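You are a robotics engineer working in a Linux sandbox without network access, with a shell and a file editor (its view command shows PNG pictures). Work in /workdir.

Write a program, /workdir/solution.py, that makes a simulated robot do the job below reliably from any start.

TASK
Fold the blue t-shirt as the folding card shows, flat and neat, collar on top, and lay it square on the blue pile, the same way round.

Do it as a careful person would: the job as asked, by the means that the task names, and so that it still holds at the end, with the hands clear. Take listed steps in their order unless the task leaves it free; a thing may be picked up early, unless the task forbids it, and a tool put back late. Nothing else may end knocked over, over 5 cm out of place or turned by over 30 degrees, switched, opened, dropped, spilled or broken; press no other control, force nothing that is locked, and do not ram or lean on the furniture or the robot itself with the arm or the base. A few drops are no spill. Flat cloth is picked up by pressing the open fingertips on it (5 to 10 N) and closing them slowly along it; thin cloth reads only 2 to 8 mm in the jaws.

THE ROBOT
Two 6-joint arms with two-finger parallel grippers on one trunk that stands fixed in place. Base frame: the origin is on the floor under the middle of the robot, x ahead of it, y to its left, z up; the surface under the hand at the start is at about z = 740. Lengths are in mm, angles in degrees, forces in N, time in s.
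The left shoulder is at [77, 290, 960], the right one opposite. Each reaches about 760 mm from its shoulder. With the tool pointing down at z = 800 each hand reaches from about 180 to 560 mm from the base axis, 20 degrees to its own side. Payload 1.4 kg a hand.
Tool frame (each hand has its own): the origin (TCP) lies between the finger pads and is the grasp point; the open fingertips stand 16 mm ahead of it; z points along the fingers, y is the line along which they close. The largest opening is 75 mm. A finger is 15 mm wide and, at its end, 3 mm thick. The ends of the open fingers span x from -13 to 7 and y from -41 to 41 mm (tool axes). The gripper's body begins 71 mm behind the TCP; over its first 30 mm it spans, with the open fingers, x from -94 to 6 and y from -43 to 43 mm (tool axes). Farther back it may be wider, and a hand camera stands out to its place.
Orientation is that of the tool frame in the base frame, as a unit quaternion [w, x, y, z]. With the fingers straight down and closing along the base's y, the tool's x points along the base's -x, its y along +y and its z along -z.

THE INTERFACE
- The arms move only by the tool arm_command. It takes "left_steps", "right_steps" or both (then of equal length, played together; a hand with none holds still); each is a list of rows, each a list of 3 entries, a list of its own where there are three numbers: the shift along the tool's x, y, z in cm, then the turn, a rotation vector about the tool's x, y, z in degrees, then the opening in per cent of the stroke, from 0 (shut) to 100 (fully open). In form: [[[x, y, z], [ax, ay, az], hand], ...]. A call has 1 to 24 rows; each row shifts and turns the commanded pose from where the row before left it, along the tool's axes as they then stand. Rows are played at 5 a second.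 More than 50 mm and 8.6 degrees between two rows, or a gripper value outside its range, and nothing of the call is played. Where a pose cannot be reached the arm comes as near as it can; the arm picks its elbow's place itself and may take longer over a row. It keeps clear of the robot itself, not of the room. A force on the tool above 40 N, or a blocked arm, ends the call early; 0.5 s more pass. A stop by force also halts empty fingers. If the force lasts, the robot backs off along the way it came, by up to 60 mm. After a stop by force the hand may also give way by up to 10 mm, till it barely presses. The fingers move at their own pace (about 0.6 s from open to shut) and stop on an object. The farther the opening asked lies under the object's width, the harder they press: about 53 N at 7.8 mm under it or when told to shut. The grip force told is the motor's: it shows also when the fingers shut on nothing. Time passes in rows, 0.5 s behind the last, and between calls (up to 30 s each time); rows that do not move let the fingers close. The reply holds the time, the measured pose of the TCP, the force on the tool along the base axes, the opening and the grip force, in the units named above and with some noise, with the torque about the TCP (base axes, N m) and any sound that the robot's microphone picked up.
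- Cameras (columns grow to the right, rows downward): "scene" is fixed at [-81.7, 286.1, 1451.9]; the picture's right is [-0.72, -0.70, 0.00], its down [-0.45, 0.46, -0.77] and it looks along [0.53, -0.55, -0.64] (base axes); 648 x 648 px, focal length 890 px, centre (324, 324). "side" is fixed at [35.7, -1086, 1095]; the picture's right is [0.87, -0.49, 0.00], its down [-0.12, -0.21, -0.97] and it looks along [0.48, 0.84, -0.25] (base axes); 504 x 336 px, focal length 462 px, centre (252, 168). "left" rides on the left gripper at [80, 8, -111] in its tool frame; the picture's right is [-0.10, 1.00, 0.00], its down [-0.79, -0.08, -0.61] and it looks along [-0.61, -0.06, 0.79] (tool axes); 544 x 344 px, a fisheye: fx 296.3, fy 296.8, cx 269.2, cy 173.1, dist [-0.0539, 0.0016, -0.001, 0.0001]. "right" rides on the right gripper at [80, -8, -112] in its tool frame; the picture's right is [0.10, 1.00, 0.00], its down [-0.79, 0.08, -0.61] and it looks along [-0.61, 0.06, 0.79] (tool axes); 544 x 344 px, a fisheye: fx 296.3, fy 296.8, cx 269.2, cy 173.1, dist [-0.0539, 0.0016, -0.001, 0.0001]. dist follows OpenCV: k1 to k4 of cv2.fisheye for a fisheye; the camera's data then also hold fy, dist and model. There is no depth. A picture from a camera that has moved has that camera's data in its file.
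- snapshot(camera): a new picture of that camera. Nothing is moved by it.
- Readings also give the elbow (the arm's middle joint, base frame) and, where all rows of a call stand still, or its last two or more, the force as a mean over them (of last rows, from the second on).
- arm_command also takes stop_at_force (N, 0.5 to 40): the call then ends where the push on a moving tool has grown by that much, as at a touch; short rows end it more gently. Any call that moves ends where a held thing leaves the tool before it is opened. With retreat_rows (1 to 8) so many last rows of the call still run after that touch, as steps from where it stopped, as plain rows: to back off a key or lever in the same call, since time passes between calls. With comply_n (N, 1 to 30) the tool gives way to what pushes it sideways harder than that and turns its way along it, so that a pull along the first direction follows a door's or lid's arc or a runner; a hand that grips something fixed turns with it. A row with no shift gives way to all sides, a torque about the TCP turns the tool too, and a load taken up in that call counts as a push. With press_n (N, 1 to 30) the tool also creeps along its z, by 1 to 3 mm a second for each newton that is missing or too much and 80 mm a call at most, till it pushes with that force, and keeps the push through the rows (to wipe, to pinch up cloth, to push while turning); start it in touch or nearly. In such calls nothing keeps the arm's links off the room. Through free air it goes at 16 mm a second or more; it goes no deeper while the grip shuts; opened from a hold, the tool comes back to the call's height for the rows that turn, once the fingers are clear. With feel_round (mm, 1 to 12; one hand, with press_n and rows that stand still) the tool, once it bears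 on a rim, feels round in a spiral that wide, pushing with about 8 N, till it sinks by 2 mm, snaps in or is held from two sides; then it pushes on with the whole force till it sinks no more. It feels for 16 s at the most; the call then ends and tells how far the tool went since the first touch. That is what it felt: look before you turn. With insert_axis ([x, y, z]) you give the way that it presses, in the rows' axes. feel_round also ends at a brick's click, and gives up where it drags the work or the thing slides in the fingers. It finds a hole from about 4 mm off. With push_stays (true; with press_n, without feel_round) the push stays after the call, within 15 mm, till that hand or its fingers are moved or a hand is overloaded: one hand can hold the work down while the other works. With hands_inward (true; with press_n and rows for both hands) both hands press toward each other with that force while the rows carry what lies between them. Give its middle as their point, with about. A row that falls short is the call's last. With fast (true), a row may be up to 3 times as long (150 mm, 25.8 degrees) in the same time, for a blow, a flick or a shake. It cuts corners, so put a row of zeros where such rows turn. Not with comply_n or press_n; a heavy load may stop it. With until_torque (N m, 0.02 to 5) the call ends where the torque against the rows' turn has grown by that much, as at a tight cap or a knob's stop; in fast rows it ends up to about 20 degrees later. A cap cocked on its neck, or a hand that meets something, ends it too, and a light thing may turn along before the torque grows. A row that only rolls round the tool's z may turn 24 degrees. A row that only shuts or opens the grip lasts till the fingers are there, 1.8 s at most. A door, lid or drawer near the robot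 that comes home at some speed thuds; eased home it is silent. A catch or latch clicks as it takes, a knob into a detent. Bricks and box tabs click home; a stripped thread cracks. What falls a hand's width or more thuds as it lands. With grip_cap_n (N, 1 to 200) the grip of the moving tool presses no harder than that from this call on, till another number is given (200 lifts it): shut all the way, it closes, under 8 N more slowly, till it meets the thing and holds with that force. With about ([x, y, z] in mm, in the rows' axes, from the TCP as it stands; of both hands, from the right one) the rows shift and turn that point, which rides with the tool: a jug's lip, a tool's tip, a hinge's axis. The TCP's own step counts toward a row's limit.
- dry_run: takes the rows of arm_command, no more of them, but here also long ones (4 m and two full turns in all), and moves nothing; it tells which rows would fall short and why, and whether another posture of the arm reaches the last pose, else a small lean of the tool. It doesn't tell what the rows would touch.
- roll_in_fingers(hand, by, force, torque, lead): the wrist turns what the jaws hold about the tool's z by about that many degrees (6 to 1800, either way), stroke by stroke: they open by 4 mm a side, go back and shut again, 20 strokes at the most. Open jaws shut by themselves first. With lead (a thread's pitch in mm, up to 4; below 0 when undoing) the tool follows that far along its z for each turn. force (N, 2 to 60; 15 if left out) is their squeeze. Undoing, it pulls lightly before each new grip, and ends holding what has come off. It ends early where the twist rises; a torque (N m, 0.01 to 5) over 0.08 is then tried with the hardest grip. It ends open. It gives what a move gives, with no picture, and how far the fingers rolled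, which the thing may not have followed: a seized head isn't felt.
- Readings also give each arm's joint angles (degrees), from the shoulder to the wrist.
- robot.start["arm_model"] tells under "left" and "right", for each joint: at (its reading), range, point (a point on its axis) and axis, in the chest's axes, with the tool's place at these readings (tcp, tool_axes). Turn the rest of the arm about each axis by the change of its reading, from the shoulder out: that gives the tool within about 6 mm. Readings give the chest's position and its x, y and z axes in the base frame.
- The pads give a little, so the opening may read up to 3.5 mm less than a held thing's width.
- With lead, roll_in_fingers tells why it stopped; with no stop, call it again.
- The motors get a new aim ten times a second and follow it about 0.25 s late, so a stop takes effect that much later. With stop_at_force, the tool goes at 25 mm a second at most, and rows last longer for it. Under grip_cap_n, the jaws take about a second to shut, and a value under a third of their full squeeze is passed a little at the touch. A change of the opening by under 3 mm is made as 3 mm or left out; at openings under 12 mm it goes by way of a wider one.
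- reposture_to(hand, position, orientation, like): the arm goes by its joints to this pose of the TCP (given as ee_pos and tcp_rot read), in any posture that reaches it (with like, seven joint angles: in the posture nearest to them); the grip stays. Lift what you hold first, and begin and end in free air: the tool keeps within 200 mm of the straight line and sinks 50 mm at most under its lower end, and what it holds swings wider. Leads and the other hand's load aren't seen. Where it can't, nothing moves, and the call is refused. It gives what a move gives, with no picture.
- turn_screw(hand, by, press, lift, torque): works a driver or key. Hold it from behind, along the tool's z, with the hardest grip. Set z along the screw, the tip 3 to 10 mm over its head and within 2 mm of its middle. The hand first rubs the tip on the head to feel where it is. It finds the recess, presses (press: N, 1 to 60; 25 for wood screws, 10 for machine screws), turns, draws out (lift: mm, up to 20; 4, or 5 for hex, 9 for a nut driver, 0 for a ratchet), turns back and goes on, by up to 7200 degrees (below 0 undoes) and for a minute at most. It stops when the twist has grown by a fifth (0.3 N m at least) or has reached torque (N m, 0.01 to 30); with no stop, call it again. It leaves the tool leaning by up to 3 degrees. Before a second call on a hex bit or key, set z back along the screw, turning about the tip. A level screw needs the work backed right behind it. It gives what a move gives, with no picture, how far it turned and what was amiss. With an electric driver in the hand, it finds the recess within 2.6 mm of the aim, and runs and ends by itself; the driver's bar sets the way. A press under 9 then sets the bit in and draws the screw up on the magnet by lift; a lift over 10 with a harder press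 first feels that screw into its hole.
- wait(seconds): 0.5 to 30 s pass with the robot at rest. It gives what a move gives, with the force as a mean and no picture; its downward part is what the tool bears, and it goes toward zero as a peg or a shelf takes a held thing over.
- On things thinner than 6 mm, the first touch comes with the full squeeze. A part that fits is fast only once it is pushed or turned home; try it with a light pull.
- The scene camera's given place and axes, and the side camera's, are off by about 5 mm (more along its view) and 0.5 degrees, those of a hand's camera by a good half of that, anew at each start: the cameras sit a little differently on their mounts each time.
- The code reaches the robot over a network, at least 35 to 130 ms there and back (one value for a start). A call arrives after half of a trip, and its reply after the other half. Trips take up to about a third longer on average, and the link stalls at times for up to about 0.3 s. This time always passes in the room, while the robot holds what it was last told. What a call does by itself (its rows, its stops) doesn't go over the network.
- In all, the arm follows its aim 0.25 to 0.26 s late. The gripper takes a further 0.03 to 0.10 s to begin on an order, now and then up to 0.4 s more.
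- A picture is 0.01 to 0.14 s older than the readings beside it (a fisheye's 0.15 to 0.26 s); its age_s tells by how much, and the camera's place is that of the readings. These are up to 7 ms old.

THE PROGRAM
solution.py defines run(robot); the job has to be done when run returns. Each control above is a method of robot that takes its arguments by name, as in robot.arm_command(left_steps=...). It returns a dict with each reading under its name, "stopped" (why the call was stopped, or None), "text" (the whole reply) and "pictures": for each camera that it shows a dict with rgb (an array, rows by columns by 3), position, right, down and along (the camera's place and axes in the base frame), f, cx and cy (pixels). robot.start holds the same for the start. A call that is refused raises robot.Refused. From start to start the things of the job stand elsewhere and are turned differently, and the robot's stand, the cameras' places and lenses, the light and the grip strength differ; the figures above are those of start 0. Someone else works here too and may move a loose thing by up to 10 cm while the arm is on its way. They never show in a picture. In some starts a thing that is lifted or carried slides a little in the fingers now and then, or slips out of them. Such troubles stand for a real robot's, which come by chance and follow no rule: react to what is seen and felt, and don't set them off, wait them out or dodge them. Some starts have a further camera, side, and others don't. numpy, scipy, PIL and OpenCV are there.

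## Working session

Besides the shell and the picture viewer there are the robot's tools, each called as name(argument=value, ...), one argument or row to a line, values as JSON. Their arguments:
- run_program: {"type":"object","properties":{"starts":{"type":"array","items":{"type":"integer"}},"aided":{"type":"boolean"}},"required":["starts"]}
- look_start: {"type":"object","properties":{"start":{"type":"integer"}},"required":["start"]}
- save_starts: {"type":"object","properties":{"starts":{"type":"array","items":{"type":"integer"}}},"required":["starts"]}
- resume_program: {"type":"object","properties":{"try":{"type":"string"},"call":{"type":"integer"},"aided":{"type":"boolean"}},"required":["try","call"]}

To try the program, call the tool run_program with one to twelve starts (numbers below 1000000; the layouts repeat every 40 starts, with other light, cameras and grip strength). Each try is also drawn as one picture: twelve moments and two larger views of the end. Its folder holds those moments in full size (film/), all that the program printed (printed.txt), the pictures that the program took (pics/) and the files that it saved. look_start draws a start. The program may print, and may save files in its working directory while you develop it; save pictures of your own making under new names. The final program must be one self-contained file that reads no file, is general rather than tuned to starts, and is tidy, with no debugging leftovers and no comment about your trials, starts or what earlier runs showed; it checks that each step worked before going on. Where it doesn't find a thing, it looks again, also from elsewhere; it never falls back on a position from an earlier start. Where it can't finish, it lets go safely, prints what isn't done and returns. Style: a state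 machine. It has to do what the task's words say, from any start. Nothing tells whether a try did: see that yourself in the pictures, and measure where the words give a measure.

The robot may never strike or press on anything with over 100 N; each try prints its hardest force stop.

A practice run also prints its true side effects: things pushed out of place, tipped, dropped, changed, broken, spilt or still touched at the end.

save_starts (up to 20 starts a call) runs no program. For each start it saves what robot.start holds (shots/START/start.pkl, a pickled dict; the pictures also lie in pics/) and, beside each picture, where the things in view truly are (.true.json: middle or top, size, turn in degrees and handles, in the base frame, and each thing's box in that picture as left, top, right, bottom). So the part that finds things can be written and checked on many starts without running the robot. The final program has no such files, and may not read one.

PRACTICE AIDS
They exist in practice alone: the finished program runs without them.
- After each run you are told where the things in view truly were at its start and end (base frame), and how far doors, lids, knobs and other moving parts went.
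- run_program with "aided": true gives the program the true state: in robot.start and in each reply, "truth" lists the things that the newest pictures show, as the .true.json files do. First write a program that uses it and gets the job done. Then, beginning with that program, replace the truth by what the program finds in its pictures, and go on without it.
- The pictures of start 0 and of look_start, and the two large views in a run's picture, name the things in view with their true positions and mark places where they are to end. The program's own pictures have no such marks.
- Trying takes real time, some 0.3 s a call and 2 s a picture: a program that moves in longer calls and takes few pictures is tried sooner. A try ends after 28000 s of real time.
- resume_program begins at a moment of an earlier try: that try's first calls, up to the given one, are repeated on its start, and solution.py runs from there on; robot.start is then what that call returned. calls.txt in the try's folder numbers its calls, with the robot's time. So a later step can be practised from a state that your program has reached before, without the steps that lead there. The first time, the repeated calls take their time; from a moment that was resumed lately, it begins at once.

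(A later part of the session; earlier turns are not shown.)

```bash
cd /workdir && cat prog/b_arms.py
```

```text
# --------------------------------------------------------------------------
# The arms: reach, clearance and motion
# --------------------------------------------------------------------------

SHOULDER = {"left": np.array([60.0, 300.0, 960.0]), "right": np.array([60.0, -300.0, 960.0])}
UPPER_ARM, FOREARM, WRIST, TOOL_LENGTH, TOOL_OFFSET = 264.0, 252.3, 74.0, 166.3, 44.0
FOREARM_BEND = 13.76
FINGERTIP = np.array([0.0, 0.0, 16.0])
FINGERS_DOWN = np.diag([-1.0, 1.0, -1.0])
STIFFNESS = np.array([80, 80, 80, 10, 10, 10]) * 1000.0    # N mm per radian
FRICTION_LAG = np.radians([0.2, 1.0, 0.55, 0.85, 0.6, 1.3])
OPEN, EMPTY = 75.0, 0.9                                    # jaw openings

# Balls that cover a hand (x, y, z in tool axes, radius), and the arm before it.
HAND_BALLS = np.array(
    [[80, 0, -111, 24], [45, 0, -120, 12], [-44, 0, -120, 33], [-44, 0, -155, 33], [-30, 0, -55, 16]]
    + [[x, y, -86, 20] for x in (-78, -44, -10) for y in (-28, 28)], float)
RADII = np.r_[[58] * 9, 48, 42, 42, HAND_BALLS[:, 3]]
TRUNK_MIDDLE, TRUNK_HALF = np.array([30.0, 0.0, 835.0]), np.array([130.0, 470.0, 58.0])
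ANGLE_GRID = np.stack(np.meshgrid(*[np.arange(-3.0, 4.0)] * 3), -1).reshape(-1, 3)

# A point of a hand's path: fingertips, (yaw, tilt, lean), opening, force that the fingertips exert.
NO_FORCE = np.zeros(3)
Way = namedtuple("Way", "tip angles gap force", defaults=(NO_FORCE,))


def tool_axes(angles):
    """Tool axes for rows of (yaw, tilt, lean); all zero is fingers straight down."""
    yaw, tilt, lean = np.atleast_2d(angles).T
    return Rotation.from_euler("ZXY", np.c_[yaw, lean, -tilt], degrees=True).as_matrix() @ FINGERS_DOWN


class Posture:
    """An arm's joints and links for each of several hand angles at one fingertip place."""

    def __init__(self, hand, tip, angles, skew):
        true_axes = tool_axes(angles)
        self.tcp, self.axes = tip - true_axes @ FINGERTIP, true_axes @ skew.T
        x, z = self.axes[..., 0], self.axes[..., 2]
        wrist = self.tcp - TOOL_LENGTH * z - TOOL_OFFSET * x
        out = unit((wrist - SHOULDER[hand]) * [1, 1, 0])
        across = np.cross(UP, out)
        link = unit(z - dot(z, across)[:, None] * across)
        link_x = np.cross(across, link)
        knuckle, shoulder = wrist - WRIST * link, SHOULDER[hand] + 20 * out
        span = knuckle - shoulder
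        self.stretch = norm(span)
        bend = np.arccos(np.clip((self.stretch ** 2 - UPPER_ARM ** 2 - FOREARM ** 2)
                                 / (2 * UPPER_ARM * FOREARM), -1, 1))
        rise = (np.arctan2(dot(span, out), span[:, 2])
                - np.arctan2(FOREARM * np.sin(bend), UPPER_ARM + FOREARM * np.cos(bend)))
        pitch = np.arctan2(dot(link, out), link[:, 2]) % (2 * np.pi)
        self.joints = np.degrees(np.stack([
            np.arctan2(out[:, 1], out[:, 0]), rise, bend, pitch - rise - bend - np.radians(FOREARM_BEND),
            np.arcsin(np.clip(dot(z, across), -1, 1)),
            np.arctan2(dot(x, np.cross(z, link_x)), dot(x, link_x))], 1))
        elbow = shoulder + UPPER_ARM * (np.sin(rise)[:, None] * out + np.cos(rise)[:, None] * UP)
        self.hinges = [(UP, SHOULDER[hand]), (across[0], shoulder[0]), (across[0], elbow[0]),
                       (across[0], knuckle[0]), (np.cross(link[0], across[0]), wrist[0]), (z[0], wrist[0])]
        crook = mix(elbow, knuckle, 0.25) + 45 * np.cross(unit(knuckle - elbow), across)
        arm = ([mix(shoulder, elbow, s) for s in (0.3, 0.5, 0.7, 0.85, 1)]
               + [mix(crook, knuckle, s) for s in (0, 0.25, 0.5, 0.75, 1)] + [wrist, wrist - 60 * link_x])
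        gripper = self.tcp[:, None] + np.einsum("nij,mj->nmi", true_axes, HAND_BALLS[:, :3])
        self.balls = np.concatenate([np.stack(arm, 1), gripper], 1)

    def trouble(self, other=None):
        """By how much each posture oversteps the reach or comes too near to something."""
        limits = 3 * (abs(self.joints[:, 3:]) - [83, 75, 108]).max(1)
        low, radii = self.balls[:, 5:], RADII[5:]
        outside = abs(low - TRUNK_MIDDLE) - TRUNK_HALF
        gaps = [low[..., 2] - TABLE - radii - 6,
                norm(np.maximum(outside, 0)) + np.minimum(outside.max(-1), 0) - radii - 16]
        if other is not None:
            gaps.append((norm(self.balls[:, :, None] - other) - RADII[:, None] - RADII).min(-1) - 24)
        return np.max([self.stretch - 499, 170 - self.stretch, limits] + [-g.min(1) for g in gaps], 0)

    def jacobian(self):
        return np.array([np.r_[np.cross(axis, self.tcp[0] - point), axis] for axis, point in self.hinges]).T


class Arms:
    """Plays fingertip paths, allowing for the joints' give and for the hands' skew."""

    PARKED = {"left": np.array([300.0, 330.0, 910.0]), "right": np.array([290.0, -310.0, 910.0])}

    def __init__(self, robot):
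        self.robot = robot
        self.reading = robot.start
        self.skew = {hand: np.eye(3) for hand in HANDS}       # true tool axes in those read
        self.drift = {hand: np.zeros(6) for hand in HANDS}    # which way each joint last went
        self.trim = {hand: np.zeros(3) for hand in HANDS}     # what the aim is found to miss by
        self.aim = {hand: self.read(hand) for hand in HANDS}
        self.way = {hand: self.felt(hand) for hand in HANDS}

    def read(self, hand):
        w, x, y, z = self.reading[hand + "_tcp_rot"]
        return np.array(self.reading[hand + "_ee_pos"], float), Rotation.from_quat([x, y, z, w]).as_matrix()

    def gap(self, hand):
        return self.reading[hand + "_finger_gap"]

    def felt(self, hand):
        """Where a hand is, by its readings."""
        tcp, axes = self.read(hand)
        axes = axes @ self.skew[hand]
        yaw, lean, tilt = Rotation.from_matrix(axes @ FINGERS_DOWN).as_euler("ZXY", degrees=True)
        return Way(tcp + axes @ FINGERTIP, np.array([yaw, -tilt, lean]), self.gap(hand))

    def posture(self, hand, tip, angles):
        return Posture(hand, tip, angles, self.skew[hand])

    def reachable(self, hand, tip, wanted, weights=(1, 1, 1), near=None, other=None):
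        """The hand angles nearest to those wanted that the arm can take, and the trouble left."""
        wanted = np.array(wanted, float)
        if near is None or abs(wanted - near).max() < 15:
            trouble = self.posture(hand, tip, wanted).trouble(other)[0]
            if trouble <= 0:
                return wanted, trouble
        best = wanted if near is None else near
        for step in (25, 10, 4, 1.5) if near is None else (4, 4, 1.5):
            angles = best + ANGLE_GRID * step
            troubles = self.posture(hand, tip, angles).trouble(other)
            choice = (norm((angles - wanted) * weights) + 6 * np.maximum(troubles, 0)).argmin()
            best, trouble = angles[choice], troubles[choice]
        return best, trouble

    def settle(self, hands, axes=(1, 1, 1)):
        """Take what the hands miss their places by out of the moves that follow."""
        for hand in hands:
            self.trim[hand] = self.trim[hand] + np.clip(self.way[hand].tip - self.felt(hand).tip, -12, 12) * axes

    def travel(self, goals, weights=(1, 1, 1)):
        """Go straight to the goals (hand: Way), through free air."""
        paths = {}
        for hand, goal in goals.items():
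            self.trim[hand] = np.zeros(3)
            goal = goal._replace(angles=self.reachable(hand, goal.tip, goal.angles, weights)[0])
            if norm(goal.tip - self.way[hand].tip) > 2 or abs(goal.angles - self.way[hand].angles).max() > 3 \
                    or abs(goal.gap - self.way[hand].gap) > 2:
                paths[hand] = [goal]
        return self.move(paths) if paths else True

    def parked(self, hand):
        return Way(self.PARKED[hand], (0, 0, 0), OPEN)

    def move(self, paths, weights=(1, 1, 1)):
        """Follow paths (hand: list of Way, equally long).  False if that was cut short."""
        hands = sorted(paths, key=SIDE.get)
        aims, starts = [], [self.way[hand] for hand in hands]
        for ends in zip(*(paths[hand] for hand in hands)):
            length = max(max(norm(end.tip - start.tip) / 43, norm(np.subtract(end.angles, start.angles)) / 7.5)
                         for start, end in zip(starts, ends))
            for share in shares(int(length) + 1):
                aim = {}
                for hand, start, end in zip(hands, starts, ends):
                    way = Way(*(mix(a, b, share) for a, b in zip(start, end)))
                    aim[hand] = self.plan(hand, way, weights, mind_other=hand == hands[-1])
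                aims.append(aim)
            starts = ends
        return self.play(aims)

    def plan(self, hand, way, weights, mind_other):
        """The pose to command for the next point of a path."""
        last, other = self.way[hand], self.way[OTHER[hand]]
        balls = self.posture(OTHER[hand], other.tip, other.angles).balls[0] if mind_other else None
        angles = self.reachable(hand, way.tip, way.angles, weights, last.angles, balls)[0]
        posture = self.posture(hand, way.tip, angles)
        moved = posture.joints[0] - self.posture(hand, last.tip, last.angles).joints[0]
        self.drift[hand] = np.clip(self.drift[hand] + moved / 0.7, -1, 1)
        jacobian = posture.jacobian()
        lead = jacobian @ (self.drift[hand] * FRICTION_LAG + way.force @ jacobian[:3] / STIFFNESS)
        self.way[hand] = way._replace(angles=angles)
        return (posture.tcp[0] + lead[:3] + self.trim[hand],
                turn(np.degrees(lead[3:])) @ posture.axes[0] @ self.skew[hand].T, float(way.gap))

    def rows(self, aims):
        """Rows of arm_command that lead through the aims, and the aim that each belongs to."""
        rows, poses, at = [], [], dict(self.aim)
        for index, aim in enumerate(aims):
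            steps = {hand: (goal[0] - at[hand][0], turn_between(at[hand][1], goal[1])) for hand, goal in aim.items()}
            count = int(np.ceil(max(max(norm(shift) / 49, norm(spin) / 8.5, 1) for shift, spin in steps.values())))
            for _ in range(count):
                row = {}
                for hand, (shift, spin) in steps.items():
                    tcp, axes = at[hand]
                    row[hand] = [(axes.T @ shift / count / 10).tolist(), (spin / count).tolist(),
                                 float(np.clip(100 * aim[hand][2] / OPEN, 0, 100))]
                    at[hand] = tcp + shift / count, axes @ turn(spin / count)
                rows.append(row)
                poses.append((index, dict(at)))
        return rows, poses

    def play(self, aims):
        while aims:
            rows, poses = self.rows(aims)
            count = int(np.ceil(len(rows) / np.ceil(len(rows) / 24)))
            self.reading = self.robot.arm_command(
                **{hand + "_steps": [row[hand] for row in rows[:count]] for hand in aims[0]})
            stop = self.reading["stopped"]
            short = dict(re.findall(r"(left|right) hand out of reach[^\n]*?row (\d+)", self.reading["text"]))
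            cut = [int(row) for row in list(short.values()) + re.findall(r"in row (\d+)", stop or "")]
            played = min(cut + [count])
            index, self.aim = poses[played - 1]
            for hand in aims[0] if stop else short:
                self.aim[hand] = self.read(hand)
            holding = all(self.gap(hand) > EMPTY for hand in aims[0])
            if stop and not ("left the tool" in stop and holding):
                self.way.update({hand: self.felt(hand)._replace(gap=aims[index][hand][2]) for hand in aims[0]})
                return False
            unfinished = not cut and played < len(poses) and poses[played][0] == index
            aims = aims[index if unfinished else index + 1:]
        return True
```

```bash
cd /workdir && cat prog/c_eyes.py
```

```text
# --------------------------------------------------------------------------
# Seeing: outlines of blue cloth against the wooden top
# --------------------------------------------------------------------------

# Half of the spread shirt: u from the hem, v from its middle.
HALF_SHIRT = np.array([(0, 166.5), (265, 167), (251, 206), (254, 211), (341, 256), (348, 253), (378, 208),
                       (402, 167), (418, 125), (428, 96), (437, 70), (451, 54), (440, 32), (435, 0)], float)
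SHIRT_LENGTH = 451.0
FOLDED_SIZE = np.array([218.0, 172.0, 183.0])    # length, width at the fold, width at the shoulders
PILE_HEIGHT = 63.0
# Corners of a hull round one finger, in tool axes, y counted from its pad.
FINGER_HULL = np.array([(10, -2, 19), (10, 6, 19), (-16, -2, 19), (-16, 6, 19),
                        (0, -2, -45), (-95, -2, -45), (-15, 27, -45), (-50, 50, -40)], float)

MAP_STEP = 4.0
MAP_CELLS = np.stack(np.meshgrid(np.arange(100, 960, MAP_STEP), np.arange(-760, 760, MAP_STEP), indexing="ij"), -1)


def shirt_outline(folded=(), left=(92, 92), right=(92, 92)):
    """The shirt with the named sides folded in, to these half widths at hem and shoulder."""
    halves = []
    for side, (hem, shoulder) in ((1, left), (-1, right)):
        half = np.vstack([(0, hem), (428, shoulder), HALF_SHIRT[-3:]]) if side in folded else HALF_SHIRT
        halves.append(half * [1, side])
    return np.vstack([halves[0], halves[1][-2::-1]])


def shirt_solid(frame, folded=(), left=(92, 92), right=(92, 92)):
    """Level sections through the shirt; a folded side is a round loop."""
    sections = [(frame.place(shirt_outline(folded, np.subtract(left, 3), np.subtract(right, 3))), TABLE + height)
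                for height in (1, 5)]
    for side in folded:
        hem, shoulder = left if side > 0 else right
        for inset, height in ((0, 10), (4, 18)):
            flap = np.array([(2, 40), (2, hem - inset), (420, shoulder - inset), (420, 40)]) * [1, side]
            sections.append((frame.place(flap), TABLE + height))
    return sections


def folded_outline(size=FOLDED_SIZE, inset=0.0):
    """A folded shirt about its middle."""
    end, fold, shoulder = np.asarray(size) / 2 - inset
    half = np.array([(-end, fold - 20), (8 - end, fold - 4), (22 - end, fold), (end - 24, shoulder),
                     (end - 16, shoulder - 3), (end, 51), (end - 9, 27), (end - 11, 0)])
    return np.vstack([half, half[-2::-1] * [1, -1]])


def bundle_solid(frame, size):
    return [(frame.place(folded_outline(size, inset)), TABLE + height) for inset, height in ((2, 4), (0, 13), (7, 25))]


def pile_solid(frame):
    return [(frame.place(folded_outline(FOLDED_SIZE, 1)), TABLE + height) for height in (7, PILE_HEIGHT - 6)]


class View:
    """A picture: where its camera stands, and which of its pixels are cloth or wood."""

    def __init__(self, camera, picture, pivot, pivot_axes, fingers=()):
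        self.camera, self.lens, self.pivot, self.pivot_axes = camera, picture, pivot, pivot_axes
        self.origin = np.array(picture["position"], float)
        self.axes = np.array([picture["right"], picture["down"], picture["along"]], float)
        image = cv2.GaussianBlur(picture["rgb"].astype(np.float32), (0, 0), 0.8) + 4
        red, green, blue = cv2.split(image)
        hue = np.log(blue / red)
        self.cloth = ((hue > 0.2) & (blue > 22)).astype(np.uint8)
        self.wood = ((hue < -0.55) & (red > 1.08 * green)).astype(np.uint8)
        for finger in fingers:
            hull = cv2.convexHull(np.round(self.pixels(pivot + finger @ pivot_axes.T)).astype(np.int32))
            for mask in (self.cloth, self.wood):
                cv2.fillConvexPoly(mask, hull, 0)
        self.rim = self.directions(self.rim_pixels(blue - red))

    def rim_pixels(self, blueness):
        """Where cloth borders on wood, to a fraction of a pixel."""
        def level(mask):
            core = cv2.erode(mask, np.ones((3, 3))).astype(np.float32)
            return cv2.blur(blueness * core, (11, 11)) / (cv2.blur(core, (11, 11)) + 1e-6)

        border = (cv2.dilate(self.cloth, np.ones((7, 7))) & cv2.dilate(self.wood, np.ones((7, 7)))) > 0
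        excess = blueness - (level(self.cloth) + level(self.wood)) / 2
        here, found = excess[:-1, :-1], []
        for there, step in ((excess[1:, :-1], (0, 1)), (excess[:-1, 1:], (1, 0))):
            row, column = np.nonzero((here * there < 0) & border[:-1, :-1] & (abs(here - there) > 3))
            found.append(np.c_[column, row] + np.outer(here[row, column] / (here - there)[row, column], step))
        return np.vstack(found)

    def intrinsics(self):
        lens = self.lens
        return np.array([lens["f"], lens.get("fy", lens["f"])]), np.array([lens["cx"], lens["cy"]])

    def distortion(self, angle):
        return 1 + np.polyval(np.r_[self.lens["dist"][::-1], 0], angle ** 2)

    def directions(self, pixels):
        """Lines of sight through pixels, in the camera's axes."""
        focal, centre = self.intrinsics()
        flat = (pixels - centre) / focal
        if self.lens.get("model") != "fisheye":
            return unit(np.c_[flat, np.ones(len(flat))])
        angle = radius = norm(flat)
        for _ in range(6):
            angle = radius / self.distortion(angle)
        return np.c_[unit(flat) * np.sin(angle)[:, None], np.cos(angle)]

    def pixels(self, points):
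        local = (points - self.origin) @ self.axes.T
        angle = np.minimum(np.arctan2(norm(local[..., :2]), local[..., 2]), 1.4)
        radius = angle * self.distortion(angle) if self.lens.get("model") == "fisheye" else np.tan(angle)
        focal, centre = self.intrinsics()
        return (centre + focal * unit(local[..., :2]) * radius[..., None]).astype(np.float32)

    def sample(self, mask, cells, level):
        """A mask's values at the places x, y on a level; zero outside the picture."""
        pixels = self.pixels(np.dstack([cells, np.full(cells.shape[:2], level)]))
        return cv2.remap(mask, pixels[..., 0], pixels[..., 1], cv2.INTER_NEAREST) > 0

    def corrected(self, error):
        """Origin and axes after a turn about the pivot (error[:3]) and a shift (error[3:]), in its axes."""
        spin = turn(self.pivot_axes @ error[:3])
        return self.pivot + spin @ (self.origin - self.pivot) + self.pivot_axes @ error[3:], self.axes @ spin.T

    def correct(self, error):
        self.origin, self.axes = self.corrected(error)

    def on_level(self, directions, level, error=np.zeros(6)):
        """Where lines of sight meet a level."""
        origin, axes = self.corrected(error)
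        rays = directions @ axes
        return origin[:2] + rays[:, :2] * ((level - origin[2]) / np.minimum(rays[:, 2], -1e-3))[:, None]


class TopMap:
    """What the views show on a level, seen from above.  Wood in any one view is bare table."""

    def __init__(self, views, level=TABLE + 3):
        self.wood = np.any([view.sample(view.wood, MAP_CELLS, level) for view in views], 0)
        self.cloth = np.any([view.sample(view.cloth, MAP_CELLS, level) for view in views], 0) & ~self.wood

    @staticmethod
    def covered(polygon, margin=0.0):
        """The cells under a polygon and within a margin of it."""
        mask = np.zeros(MAP_CELLS.shape[:2], np.uint8)
        cv2.fillPoly(mask, [np.round((polygon - MAP_CELLS[0, 0])[:, ::-1] / MAP_STEP).astype(np.int32)], 1)
        return cv2.distanceTransform(1 - mask, cv2.DIST_L2, 5) * MAP_STEP <= margin

    def search(self, outline, angles, allowed):
        """The frame in which an outline best covers cloth with wood around it, and how well (up to 1)."""
        evidence = self.cloth.astype(np.float32) - self.wood
        size = int((norm(outline).max() + 45) / MAP_STEP)
        cells = np.stack(np.meshgrid(*[np.arange(-size, size + 1) * MAP_STEP] * 2, indexing="ij"), -1)
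        best = None, -np.inf
        for angle in angles:
            mask = np.zeros(cells.shape[:2], np.uint8)
            corners = Frame((0, 0), angle).place(outline)[:, ::-1] / MAP_STEP + size
            cv2.fillPoly(mask, [np.round(corners).astype(np.int32)], 1)
            ring = (cv2.distanceTransform(1 - mask, cv2.DIST_L2, 5) * MAP_STEP <= 40) & (mask == 0)
            kernel = (mask / mask.sum() - ring / ring.sum()).astype(np.float32) / 2
            score = np.where(allowed, cv2.filter2D(evidence, -1, kernel, borderType=cv2.BORDER_CONSTANT), -1)
            cell = np.unravel_index(score.argmax(), score.shape)
            if score[cell] > best[1]:
                best = Frame(MAP_CELLS[cell], angle), score[cell]
        return best


STEADY_VIEW = {"hand": (0.7, 0.7, 0.7, 2.5, 2.5, 2), "fixed": (0.15, 0.15, 0.15, 1.5, 1.5, 1.5)}
UNKNOWN_VIEW = {"hand": (2.5, 2.5, 5, 3, 3, 2), "fixed": (0.4, 0.4, 0.4, 4, 4, 4)}


def fit_solid(views, model, spread, view_spread=STEADY_VIEW, gates=(32, 18, 10), trust=1.3):
    """Fit a solid to the rims in the views.

    model(x) gives the solid's sections as (polygon, level); x starts at zero and is expected within
    spread.  Each camera may be off by view_spread; trust (per mm) weighs a view's misses against that.
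    Gives x and the cameras' errors.
    """
    cameras = sorted({view.camera for view in views})
    scale = np.concatenate([spread] + [view_spread["hand" if name in HANDS else "fixed"] for name in cameras])

    def errors(x):
        return dict(zip(cameras, x[len(spread):].reshape(-1, 6)))

    def misses(x, rims):
        sections, error = model(x[:len(spread)]), errors(x)
        return [np.min([signed_distance(polygon, view.on_level(rim, level, error[view.camera]))
                        for polygon, level in sections], 0) for view, rim in zip(views, rims)]

    x = np.zeros(len(scale))
    near = [view.rim[abs(miss) < 2 * gates[0]] for view, miss in zip(views, misses(x, [v.rim for v in views]))]
    near = [rim[::len(rim) // 160 + 1] for rim in near]
    for gate in gates:
        rims = [rim[abs(miss) < gate] for rim, miss in zip(near, misses(x, near))]

        def residuals(x):
            return np.concatenate([3 * trust * soften(miss / 3) / np.sqrt(max(len(miss), 60))
                                   for miss in misses(x, rims)] + [x / scale])

        x = least_squares(residuals, x, x_scale=scale, max_nfev=12).x
    return x[:len(spread)], errors(x)


def soften(residual):
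    """Residuals whose squares grow only linearly far out, so that stray points count less."""
    return residual / (1 + residual ** 2) ** 0.25


class Eyes:
    """Takes pictures and keeps what is known of the cameras' errors."""

    def __init__(self, robot, arms):
        self.robot, self.arms = robot, arms
        self.error = {camera: np.zeros(6) for camera in HANDS + ("scene",)}

    def view(self, camera):
        picture = self.robot.snapshot(camera=camera)["pictures"][camera]
        if camera in HANDS:
            finger = FINGER_HULL + (0, self.arms.gap(camera) / 2, 0)
            view = View(camera, picture, *self.arms.read(camera), (finger, finger * [1, -1, 1]))
        else:
            view = View(camera, picture, np.array(picture["position"], float), np.eye(3))
        view.correct(self.error[camera])
        return view

    def learn(self, views, errors):
        """Keep the errors found; the turn of a hand's camera is the skew of the whole hand."""
        for view in views:
            view.correct(errors[view.camera])
        for camera, error in errors.items():
            self.error[camera] = self.error[camera] + error
            if camera in HANDS:
                self.arms.skew[camera] = turn(self.error[camera][:3])

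    def overview(self, near_edge, middle, height=200.0):
        """Pictures from both hands, held over the near edge of something, and of the scene."""
        x, y = np.clip(near_edge + 20, 240, 470), np.clip(middle, -120, 120)
        self.arms.travel({hand: Way(np.array([x, y + 135 * SIDE[hand], TABLE + height]), (0, 0, 0), OPEN)
                          for hand in HANDS})
        return [self.view(camera) for camera in self.error]
```

```bash
cd /workdir && cat prog/d_job.py
```

```text
# --------------------------------------------------------------------------
# Handling cloth
# --------------------------------------------------------------------------

# A pinch near an edge of the cloth: the inner finger lands depth inside the edge.
# border is the line along which that edge is expected, for a last look.
Grip = namedtuple("Grip", "edge inward depth opening angles border", defaults=(None,))
# How a cloth is pinched: its height loose and pressed, the push, how far the hand
# follows the outer finger (1 leaves the inner one still), and the least good opening.
Stuff = namedtuple("Stuff", "loose pressed force follow thinnest")
ONE_LAYER = Stuff(3, 2, 6.5, 1.0, EMPTY)
TWO_LAYERS = Stuff(10, 3, 7.0, 0.5, 2.6)
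ALL_LAYERS = Stuff(25, 8, 9.0, 0.5, 4.0)


class Hands:
    """Pinching, laying over and pushing cloth on the table."""

    def __init__(self, arms, eyes):
        self.arms, self.eyes = arms, eyes

    def approach(self, goals, weights=(1, 1, 1)):
        """Bring hands to their goals and a hand without one out of the way."""
        parked = {hand: self.arms.parked(hand) for hand in HANDS}
        if not self.arms.travel({**parked, **goals}, weights):
            raise GiveUp("a hand was stopped on its way")

    def let_go(self, hands=HANDS, gap=36.0):
        """Open where the hands are and rise clear."""
        ways = {hand: self.arms.way[hand]._replace(force=NO_FORCE, gap=max(gap, self.arms.way[hand].gap)) for hand in hands}
        self.arms.move({hand: [way, way, way._replace(tip=way.tip + 70 * UP)] for hand, way in ways.items()})

    def edge_shift(self, hand, grip, level):
        """How far inward of its expected place the hand sees the edge; None if it isn't there."""
        view, frame = self.eyes.view(hand), Frame(grip.edge, heading(grip.inward))
        border = frame.local(grip.border)
        border = border[border[:, 1].argsort()]
        depth, along = frame.local(view.on_level(view.rim, level)).T
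        offsets = depth - np.interp(along, border[:, 1], border[:, 0], np.inf, np.inf)
        best = max(range(-28, 29), key=lambda shift: len(set(along[abs(offsets - shift) < 3] // 3)))
        on_edge = abs(offsets - best) < 4
        return np.median(offsets[on_edge]) if len(set(along[on_edge] // 3)) >= 6 else None

    def pinch(self, grips, stuff, harder=0.0, weights=(4, 3, 8)):
        """Press the open fingertips on the cloth and close them along it.

        Gives the place of each inner finger, or None (with the hands clear) if one has no good hold.
        """
        arms, angles, closing, anchor = self.arms, {}, {}, {}
        for hand, grip in grips.items():
            lowest = grip.edge + grip.inward * grip.depth / 2 - 8 * UP
            angles[hand] = arms.reachable(hand, lowest, grip.angles, weights)[0]
            closing[hand] = toward(angles[hand][0] + 90) * np.sign(toward(angles[hand][0] + 90) @ grip.inward)
            anchor[hand] = grip.edge + closing[hand] * grip.depth

        def way(hand, height, shut=0.0, force=0.0):
            opening = grips[hand].opening
            back = opening / 2 * (1 - shut * stuff.follow) + 1
            return Way(anchor[hand] - closing[hand] * back + height * UP, angles[hand],
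                       opening * (1 - shut), -force * UP)

        self.approach({hand: way(hand, 80) for hand in grips}, weights)
        arms.move({hand: [way(hand, stuff.loose + 20)] * 2 for hand in grips}, weights)
        arms.settle(grips, (1, 1, 0))
        for hand, grip in grips.items():
            shift = 0 if grip.border is None else self.edge_shift(hand, grip, grip.edge[2] + stuff.loose / 2 + 1)
            if shift is None:
                self.let_go(grips)
                return None
            anchor[hand] = anchor[hand] + shift * grip.inward
        force = stuff.force + harder
        landed = arms.move({hand: [way(hand, stuff.loose + 8), way(hand, stuff.pressed + 1)]
                            + [way(hand, stuff.pressed, 0, force)] * 2 for hand in grips}, weights)
        if landed and arms.move({hand: [way(hand, stuff.pressed, shut, force) for shut in np.r_[shares(6), 1]]
                                 for hand in grips}, weights):
            if all(arms.gap(hand) > max(EMPTY, stuff.thinnest - harder) for hand in grips):
                return anchor
        self.let_go(grips)
        return None

    def lay_over(self, goals, rise, flatten, count, release, weights=(1, 1, 1)):
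        """Carry what is pinched in an arch to the goals and let it slide off the fingers there."""
        arms, paths, leaving = self.arms, {}, {}
        for hand, goal in goals.items():
            start = arms.way[hand]
            arms.trim[hand] = np.zeros(3)
            span = (goal.tip - start.tip) * [1, 1, 0]
            paths[hand] = []
            for share in shares(count):
                height = rise * norm(span) / 2 * np.sin(np.pi * share)
                height *= 1 - flatten * max(0, 2 * ease(share) - 1) ** 0.7
                paths[hand].append(Way(mix(start.tip, goal.tip, ease(share)) + height * UP,
                                       mix(start.angles, goal.angles, share), 0))
            leaving[hand] = [(goal.tip + onward * unit(span) + up * UP, gap) for onward, up, gap in release]
        starts = {hand: arms.way[hand]._replace(force=NO_FORCE) for hand in goals}
        if not (arms.move(paths, weights) and all(arms.gap(hand) > EMPTY for hand in goals)):
            self.put_back(starts)
            return False
        arms.move({hand: [Way(tip, arms.way[hand].angles, gap) for tip, gap in leaving[hand]] for hand in goals},
                  weights)
        return True

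    def put_back(self, starts):
        """After a slip: lay what is still held back where it was taken, and let go."""
        if any(self.arms.gap(hand) > EMPTY for hand in starts):
            paths = {}
            for hand, start in starts.items():
                here = self.arms.way[hand]
                paths[hand] = [Way(mix(here.tip, start.tip + 8 * UP, share) + 40 * np.sin(np.pi * share) * UP,
                                   mix(here.angles, start.angles, share), 0) for share in shares(12)]
            self.arms.move(paths)
        self.let_go(starts)

    def push(self, start, goal, spots, stuff, force, gap, count):
        """Press open hands on the cloth and slide it from one frame to another.

        spots holds each hand's u, v and yaw in the moving frame.
        """
        weights = (3, 2, 4)

        def way(hand, frame, height, push=0.0, drag=0.0):
            u, v, yaw = spots[hand]
            onward = unit(goal(u, v) - start(u, v)) * min(1, norm(goal(u, v) - start(u, v)) / 40)
            return Way(frame(u, v, height), (frame.angle + yaw, 0, 0), gap, push * (drag * onward - UP))

        self.approach({hand: way(hand, start, stuff.loose + 70) for hand in spots}, weights)
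        frames = [start.towards(goal, (share + ease(share)) / 2) for share in shares(count)] + [goal]
        self.arms.move({hand: [way(hand, start, stuff.loose + 18), way(hand, start, stuff.pressed + 4),
                               way(hand, start, stuff.pressed, force)]
                        + [way(hand, frame, stuff.pressed, force, 0.6) for frame in frames]
                        for hand in spots}, weights)
        self.let_go(spots)


# --------------------------------------------------------------------------
# The job
# --------------------------------------------------------------------------

CUFF = (335.0, 252.5)                # where a sleeve is taken, as u, v
CREASE = ((0.0, 85.0), (400.0, 98.0))  # the line over which it is laid
HEM_OPENING, HEM_HEIGHT = 36, 33
HEM_DEPTH, HEM_END = 41.0, 414.0     # the hem is taken so far in, and laid at this u
FLAP_RELEASE = ((4, 0, 10), (10, 0, 22), (16, 0, 32), (24, 6, 32), (30, 25, 32), (30, 70, 32))
HEM_RELEASE = ((3, 0, 10), (9, 2, 20), (16, 5, 28), (24, 12, 28), (22, 35, 28), (0, 70, 28))
TURN_FORCE = 7.0
LAY = dict(end=-1, follow=0.5, release=((0, 0, 0, 12), (0, 0, 0, 24), (2, 6, 3, 36), (4, 24, 20, 36), (4, 40, 80, 36)),
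           inset=22, opening=44, depth=32, tilt=(34, 28), taut=2, far=122, near=-96, arc=0.5, dip=10, low=20,
           end_tilt=(40, 28), top_tilt=(50, 28), count=12)


class Job:
    """The states of the job.  Each is a method that returns the next one, or None at the end."""

    def __init__(self, robot):
        self.arms = Arms(robot)
        self.eyes = Eyes(robot, self.arms)
        self.hands = Hands(self.arms, self.eyes)
        self.tries = Counter()
        self.left_to_do = ["fold the sides in", "fold the hem up", "lay the shirt on the pile"]
        self.shirt = self.bundle = self.pile = None
        self.folded, self.widths = (), {}
        self.size = FOLDED_SIZE
        self.free = self.table_edge = self.stray = self.stage = None

    def attempt(self, what, limit):
        """Count an attempt; gives the number of earlier ones."""
        self.tries[what] += 1
        if self.tries[what] > limit:
            raise GiveUp("could not " + what)
        return self.tries[what] - 1

    def done(self, step):
        if step in self.left_to_do:
            self.left_to_do.remove(step)

    # ---- Finding things

    def survey(self):
        """Find the spread shirt, the pile and the free table, and learn the cameras' errors."""
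        attempt = self.attempt("find the shirt and the pile", 5)
        near_edge, middle = ((240, 0), (330, 0), (240, -120), (240, 120), (420, 0))[attempt]
        views = self.eyes.overview(near_edge, middle, 230)
        everywhere = np.ones(MAP_CELLS.shape[:2], bool)
        shirt, score = TopMap(views).search(shirt_outline(), range(-44, 45, 4), everywhere)
        if score < 0.55:
            return self.survey
        x, errors = fit_solid(views, lambda x: shirt_solid(shirt.moved(*x)), (30, 30, 5),
                              UNKNOWN_VIEW, (45, 28, 14, 7), trust=4)
        self.eyes.learn(views, errors)
        self.shirt = shirt = shirt.moved(*x)
        under_shirt = TopMap.covered(shirt.place(shirt_outline()), 12)
        aside = ~TopMap.covered(shirt.place(shirt_outline()), 90)
        raised = TopMap(views, TABLE + PILE_HEIGHT / 2)
        raised.cloth &= ~under_shirt
        pile, score = raised.search(folded_outline(), range(-40, 41, 5), aside & (MAP_CELLS[..., 0] < 620))
        if score < 0.45:
            return self.survey
        self.pile = self.fit_pile(views, pile)
        top = TopMap(views)
        self.table_edge = self.front_edge(top.wood)
        in_front = shirt.local(MAP_CELLS)[..., 0] < 60
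        self.free = (top.wood | under_shirt | in_front) & ~TopMap.covered(self.pile.place(folded_outline()), 10)
        return self.draw_near

    @staticmethod
    def fit_pile(views, guess):
        x = fit_solid(views, lambda x: pile_solid(guess.moved(*x)), (25, 25, 10))[0]
        return Frame(guess(x[0], x[1]), guess.angle + x[2], TABLE + PILE_HEIGHT)

    @staticmethod
    def front_edge(wood):
        """A frame on the table's front edge, with u pointing onto the table."""
        wood = cv2.morphologyEx(wood.astype(np.uint8), cv2.MORPH_OPEN, np.ones((3, 3))) > 0
        columns = np.nonzero(wood.any(0))[0]
        fronts = MAP_CELLS[wood.argmax(0)[columns], columns]
        best = None, -1
        for angle in np.arange(-25, 25.1, 0.5):
            depth = fronts @ toward(angle)[:2]
            support = np.sum(depth < depth.min() + 7)
            if support > best[1]:
                best = Frame(toward(angle) * (depth.min() + 3), angle), support
        return best[0]

    def inspect_shirt(self):
        """See where the shirt lies and which of its sides are in."""
        attempt = self.attempt("fold the sides in", 14)
        views = self.eyes.overview(self.shirt.origin[0], self.shirt(200, 0)[1] + 40 * (attempt % 3 - 1) * (attempt > 4))
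        top = TopMap(views)
        top.cloth &= ~TopMap.covered(self.pile.place(folded_outline()), 40)
        nearby = norm(MAP_CELLS - self.shirt.origin[:2]) < 140
        angles = self.shirt.angle + np.arange(-18, 19, 3)
        matches = {sides: top.search(shirt_outline(sides), angles, nearby) for sides in ((), (1,), (-1,), (1, -1))}
        self.folded = max(matches, key=lambda sides: matches[sides][1])
        guess, score = matches[self.folded]
        if score < 0.45:
            return self.inspect_shirt
        x = fit_solid(views, lambda x: shirt_solid(guess.moved(*x[:3]), self.folded, 92 + x[3:5], 92 + x[5:7]),
                      (20, 15, 4, 10, 10, 10, 10), trust=2)[0]
        self.shirt, self.widths = guess.moved(*x[:3]), {1: 92 + x[3:5], -1: 92 + x[5:7]}
        self.stray = self.stray_point(top)
        if self.stray is not None:
            return self.tuck_in
        if len(self.folded) < 2:
            return self.fold_side
        self.done("fold the sides in")
        return self.fold_hem

    def stray_point(self, top):
        """u, v of the cloth that sticks out farthest from a folded side, if any does."""
        cloth = cv2.morphologyEx(top.cloth.astype(np.uint8), cv2.MORPH_OPEN, np.ones((3, 3)))
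        patch = cv2.connectedComponents(cloth)[1]
        under_strip = TopMap.covered(self.shirt.place(shirt_outline((1, -1))))
        points = self.shirt.local(MAP_CELLS[patch == np.bincount(patch[under_strip & (cloth > 0)]).argmax()])
        points = points[np.isin(np.sign(points[:, 1]), self.folded) & (abs(points[:, 1]) < 280)
                        & (abs(points[:, 0] - SHIRT_LENGTH / 2) < SHIRT_LENGTH / 2 + 40)]
        out = points[abs(points[:, 1]) > 122]
        if len(out) < 6:
            return None
        tips = out[abs(out[:, 1]) > abs(out[:, 1]).max() - 8]
        return tips[norm(tips - np.median(tips, 0)).argmin()]

    # ---- Folding

    @staticmethod
    def reach(shirt, u, v):
        """How far the arm that has farther to go must reach for the point u, v of its own side."""
        return max(norm((shirt(u, side * v) - SHOULDER[HAND_ON[side]])[:2]) for side in (1, -1))

    def strain(self, shirt):
        """By how much folding the sleeves would overstretch an arm, with the shirt in this place."""
        return max(self.reach(shirt, CUFF[0], 235) - 565, self.reach(shirt, CUFF[0], -60) - 655)

    def draw_near(self):
        """Slide the spread shirt over the free table, if it lies too far off to be folded well."""
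        shirt, outline = self.shirt, shirt_outline()
        if self.strain(shirt) < 18:
            return self.fold_side
        blocked = ~(self.free | TopMap.covered(shirt.place(outline), 35))

        def cost(goal):
            return max(self.strain(goal), -5) + norm(goal.origin - shirt.origin) / 8 + abs(goal.angle - shirt.angle) / 2

        def fits(goal):
            border = goal.place(outline)
            return (self.table_edge.local(border)[:, 0].min() > 5 and border[:, 0].min() > 170
                    and np.sum(TopMap.covered(border, 35) & blocked) < 12)

        goals = [Frame(shirt.origin + (dx, dy, 0), shirt.angle + angle)
                 for dx in range(-100, 1, 10) for dy in range(-100, 101, 10) for angle in range(-12, 13, 4)]
        goal = next(filter(fits, sorted(goals, key=cost)), shirt)
        if cost(goal) > cost(shirt) - 8:
            return self.fold_side
        self.hands.push(shirt, goal, {hand: (30, 130 * SIDE[hand], -60 * SIDE[hand]) for hand in HANDS},
                        ONE_LAYER, 3.5, 60, 10)
        self.shirt = goal
        return self.inspect_shirt

    def fold_side(self):
        """Take a sleeve by its cuff and lay it over; the side of the shirt follows it."""
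        side = 1 if -1 in self.folded else -1
        hand, shirt = HAND_ON[side], self.shirt
        retries = self.attempt("fold the %s sleeve in" % hand, 4)
        grip = Grip(shirt(CUFF[0], side * CUFF[1]), -side * shirt.v, 22 + 3 * retries, 34,
                    (shirt.angle + 15 * side, 0, 0), shirt.place(HALF_SHIRT[3:5] * [1, side]))
        held = self.hands.pinch({hand: grip}, ONE_LAYER, retries, (2, 1, 8))
        if held:
            goal = Way(self.across_crease(held[hand], side) + 10 * UP, (shirt.angle - 15 * side, 0, 0), 0)
            self.hands.lay_over({hand: goal}, 0.75, 0.4, 12, FLAP_RELEASE)
        return self.inspect_shirt

    def across_crease(self, point, side):
        start, end = (self.shirt(u, side * v) for u, v in CREASE)
        along = unit(end - start)
        return 2 * (start + along * dot(point - start, along)) - point

    def tuck_in(self):
        """Lay a corner that stayed out over onto the strip."""
        retries = self.attempt("tuck in what sticks out", 4)
        (u, v), shirt = self.stray, self.shirt
        side = int(np.sign(v))
        hand = HAND_ON[side]
        grip = Grip(shirt(np.clip(u, 14, 400), v), -side * shirt.v, 30, 36, (shirt.angle, 0, 0))
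        held = self.hands.pinch({hand: grip}, ONE_LAYER._replace(loose=8, follow=0.5), retries / 2, (2, 1, 8))
        if held:
            goal = Way(self.across_crease(self.arms.way[hand].tip, side) + 10 * UP, grip.angles, 0)
            self.hands.lay_over({hand: goal}, 0.8, 0.0, 9, FLAP_RELEASE)
        return self.inspect_shirt

    def fold_hem(self):
        """Take the hem's corners with both hands and lay them at the collar."""
        retries = self.attempt("fold the hem up", 5)
        shirt, left, right = self.shirt, self.widths[1], self.widths[-1]
        middle, apart = (left - right) / 2, np.clip((left[0] + right[0]) / 2 - 24, 64, 80)
        grips = {HAND_ON[side]: Grip(shirt(0, middle[0] + side * apart), shirt.u, HEM_DEPTH, HEM_OPENING,
                                     (shirt.angle - 90 * side, 30, 0), shirt.place(np.array([(0, 85 * side), (0, 0)])))
                 for side in (1, -1)}
        if not self.hands.pinch(grips, TWO_LAYERS, retries * 0.8):
            return self.inspect_shirt
        pull = min(1.1 * (self.reach(shirt, HEM_END - HEM_DEPTH, apart) - 575), shirt.origin[0] - 185)
        if pull > 12:
            ways = {hand: self.arms.way[hand]._replace(force=NO_FORCE) for hand in HANDS}
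            self.arms.move({hand: [way._replace(tip=way.tip + 12 * UP - pull * share * shirt.u)
                                   for share in np.linspace(0, 1, 7)] for hand, way in ways.items()}, (2, 3, 1))
            shirt = self.shirt = shirt.moved(-pull, 0)
        goals = {HAND_ON[side]: Way(shirt(HEM_END - HEM_DEPTH, middle[1] + side * apart, HEM_HEIGHT),
                                    (shirt.angle - 90 * side, 30, 15 * side), 0) for side in (1, -1)}
        if not self.hands.lay_over(goals, 0.75, 0.0, 16, HEM_RELEASE, (2, 3, 1)):
            return self.inspect_shirt
        self.bundle = shirt.moved(SHIRT_LENGTH - FOLDED_SIZE[0] / 2, middle.mean())
        return self.inspect_bundle

    # ---- Turning the bundle round and laying it on the pile

    def inspect_bundle(self):
        """Measure the folded shirt, and see whether it lies ready to be taken by its fold."""
        attempt = self.attempt("turn the folded shirt round", 12)
        views = self.eyes.overview(self.bundle.origin[0] - 150, self.bundle.origin[1] + 30 * (attempt > 5), 190)
        top = TopMap(views, TABLE + 12)
        top.cloth &= ~TopMap.covered(self.pile.place(folded_outline()), 20)
        guess, score = top.search(folded_outline(self.size), self.bundle.angle + np.arange(-40, 41, 4),
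                                  norm(MAP_CELLS - self.bundle.origin[:2]) < 140)
        if score < 0.45:
            return self.inspect_bundle
        x = fit_solid(views, lambda x: bundle_solid(guess.moved(*x[:3]), self.size + x[3:]), (20, 20, 10, 20, 15, 15))[0]
        self.bundle, self.size = guess.moved(*x[:3]), self.size + x[3:]
        self.done("fold the hem up")
        self.stage = self.turning_place()
        if abs(wrap(self.bundle.angle - 180)) < 14 and norm(self.bundle.origin - self.stage) < 45:
            return self.find_pile
        return self.turn_bundle

    def turning_place(self):
        """A place between the arms with room to turn the folded shirt."""
        radius = norm(self.size[:2]) / 2
        places = MAP_CELLS[::2, ::2].reshape(-1, 2)
        places = places[norm(places - (400, -20)) < 200]
        room = np.minimum(signed_distance(self.pile.place(folded_outline()), places) - 30,
                          self.table_edge.local(places)[:, 0] - 10)
        cost = norm(places - (400, -20)) + 5 * np.maximum(radius - room, 0)
        return np.r_[places[cost.argmin()], TABLE]

    def turn_bundle(self):
        """Slide the folded shirt to that place, or turn it there, under a flat-pressed open hand."""
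        bundle = self.bundle
        hand = min(HANDS, key=lambda hand: norm(bundle.origin - SHOULDER[hand]))
        far = norm(bundle.origin - self.stage) > 60
        angle = 0 if far else np.clip(wrap(180 - bundle.angle) * 1.05, -100, 100)
        outward = heading(self.stage - SHOULDER[hand])
        self.bundle = Frame(self.stage, bundle.angle + angle)
        self.hands.push(bundle, self.bundle, {hand: (0, 0, outward - angle / 2 - bundle.angle)},
                        ALL_LAYERS._replace(loose=35, pressed=12), 4 if far else TURN_FORCE, OPEN,
                        max(10, int(abs(angle) / 6)))
        self.bundle = Frame(self.stage, bundle.angle + 0.85 * angle)
        return self.inspect_bundle

    def pile_views(self):
        """The pile as the fixed camera sees it, and from two places above it."""
        hand = HAND_ON[int(np.sign(self.pile.origin[1]))]
        views = [self.eyes.view("scene")]
        for v in (-55 * SIDE[hand], 55 * SIDE[hand]):
            tip = self.pile(-90, v, 185)
            tip[0] = max(tip[0], 240)
            self.hands.approach({hand: Way(tip, (self.pile.angle / 2, 0, 0), OPEN)})
            views.append(self.eyes.view(hand))
        return views

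    def find_pile(self):
        """Measure the pile from near by."""
        self.attempt("find the pile", 6)
        views = self.pile_views()
        top = TopMap(views, TABLE + PILE_HEIGHT / 2)
        top.cloth &= ~TopMap.covered(self.bundle.place(folded_outline(self.size)), 20)
        guess, score = top.search(folded_outline(), self.pile.angle + np.arange(-24, 25, 4),
                                  norm(MAP_CELLS - self.pile.origin[:2]) < 160)
        if score < 0.45:
            return self.find_pile
        expected, self.pile = self.pile, self.fit_pile(views, guess)
        return self.find_pile if norm(self.pile.origin - expected.origin) > 45 else self.lay_on_pile

    def lay_on_pile(self):
        """Lift the folded shirt by the corners of its fold, so that it hangs, and lay it down print up."""
        retries = self.attempt("pick up the folded shirt", 5)
        arms, bundle, pile, length, P = self.arms, self.bundle, self.pile, self.size[0], LAY
        angle, end = wrap(bundle.angle + 180), P["end"]
        width = self.size[1 if end < 0 else 2]
        border = folded_outline(self.size)[3:7] if end > 0 else np.array([(-length / 2, width / 2 - 12), (-length / 2, 0)])
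        grips = {HAND_ON[side]: Grip(bundle(end * length / 2 - 8 * (end > 0), -side * (width / 2 - P["inset"])), -end * bundle.u,
                                     P["depth"], P["opening"], (angle - 90 * side, tilt, 0), bundle.place(border[end > 0:] * [1, -side]))
                 for side, tilt in zip((1, -1), P["tilt"])}
        if not self.hands.pinch(grips, ALL_LAYERS._replace(follow=P["follow"]), retries * 0.8):
            return self.inspect_bundle
        starts = {hand: arms.way[hand]._replace(force=NO_FORCE) for hand in HANDS}
        middle = (starts["left"].tip + starts["right"].tip) / 2
        apart = norm(starts["left"].tip - starts["right"].tip) / 2 + P["taut"]
        arms.trim = {hand: np.zeros(3) for hand in HANDS}

        def carry(points, gap=0.0):
            """points: middle between the hands, heading of the fold, the hands' tilts."""
            paths = {HAND_ON[side]: [Way(place + side * apart * toward(heading + 90),
                                         (heading - 90 * side, tilts[k], 0), gap) for place, heading, tilts in points]
                     for k, side in enumerate((1, -1))}
            return arms.move(paths, (1.5, 1, 1)) and all(arms.gap(hand) > EMPTY for hand in HANDS)

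        lifted = middle - end * 90 * bundle.u + 310 * UP
        above = pile(P["far"], 0, length + 22)
        if not (carry([(middle - end * 90 * (1 - np.cos(s * np.pi / 2)) * bundle.u + 310 * s * UP, angle, P["tilt"])
                       for s in shares(9)])
                and carry([(mix(lifted, above, ease(s)), mix(angle, pile.angle, ease(s)), mix(P["tilt"], P["top_tilt"], s))
                           for s in shares(16)])):
            self.hands.put_back(starts)
            return self.inspect_bundle
        self.hanging()
        path = []
        for s in np.r_[0, shares(P["count"])]:
            back = mix(s, np.sin(s * np.pi / 2), P["arc"])
            up = mix(1 - s, np.cos(s * np.pi / 2), P["arc"])
            path.append((pile(mix(P["far"], P["near"], back), 0, mix(P["low"], length - 8 - P["dip"], up)),
                         pile.angle, mix(P["top_tilt"], P["end_tilt"], s)))
        carry([(pile(P["far"], 0, length), pile.angle, P["top_tilt"])] + path)
        self.hanging()
        arms.move({hand: [arms.way[hand]._replace(
            tip=arms.way[hand].tip + end * back * pile.u + out * SIDE[hand] * pile.v + up * UP, gap=gap)
            for back, out, up, gap in P["release"]]
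            for hand in HANDS}, (1.5, 1, 1))
        return self.inspect_pile

    def hanging(self):
        pass

    def inspect_pile(self):
        self.hands.approach({})
        self.pile_views()
        self.done("lay the shirt on the pile")
        return None


def run(robot):
    job = Job(robot)
    state = job.survey
    try:
        while state:
            state = state()
    except (GiveUp, robot.Refused) as reason:
        print("Stopping:", reason)
        job.hands.let_go()
    job.arms.travel({hand: job.arms.parked(hand) for hand in HANDS})
    print("Not done: " + "; ".join(job.left_to_do) if job.left_to_do else "The shirt is folded and on the pile.")
```

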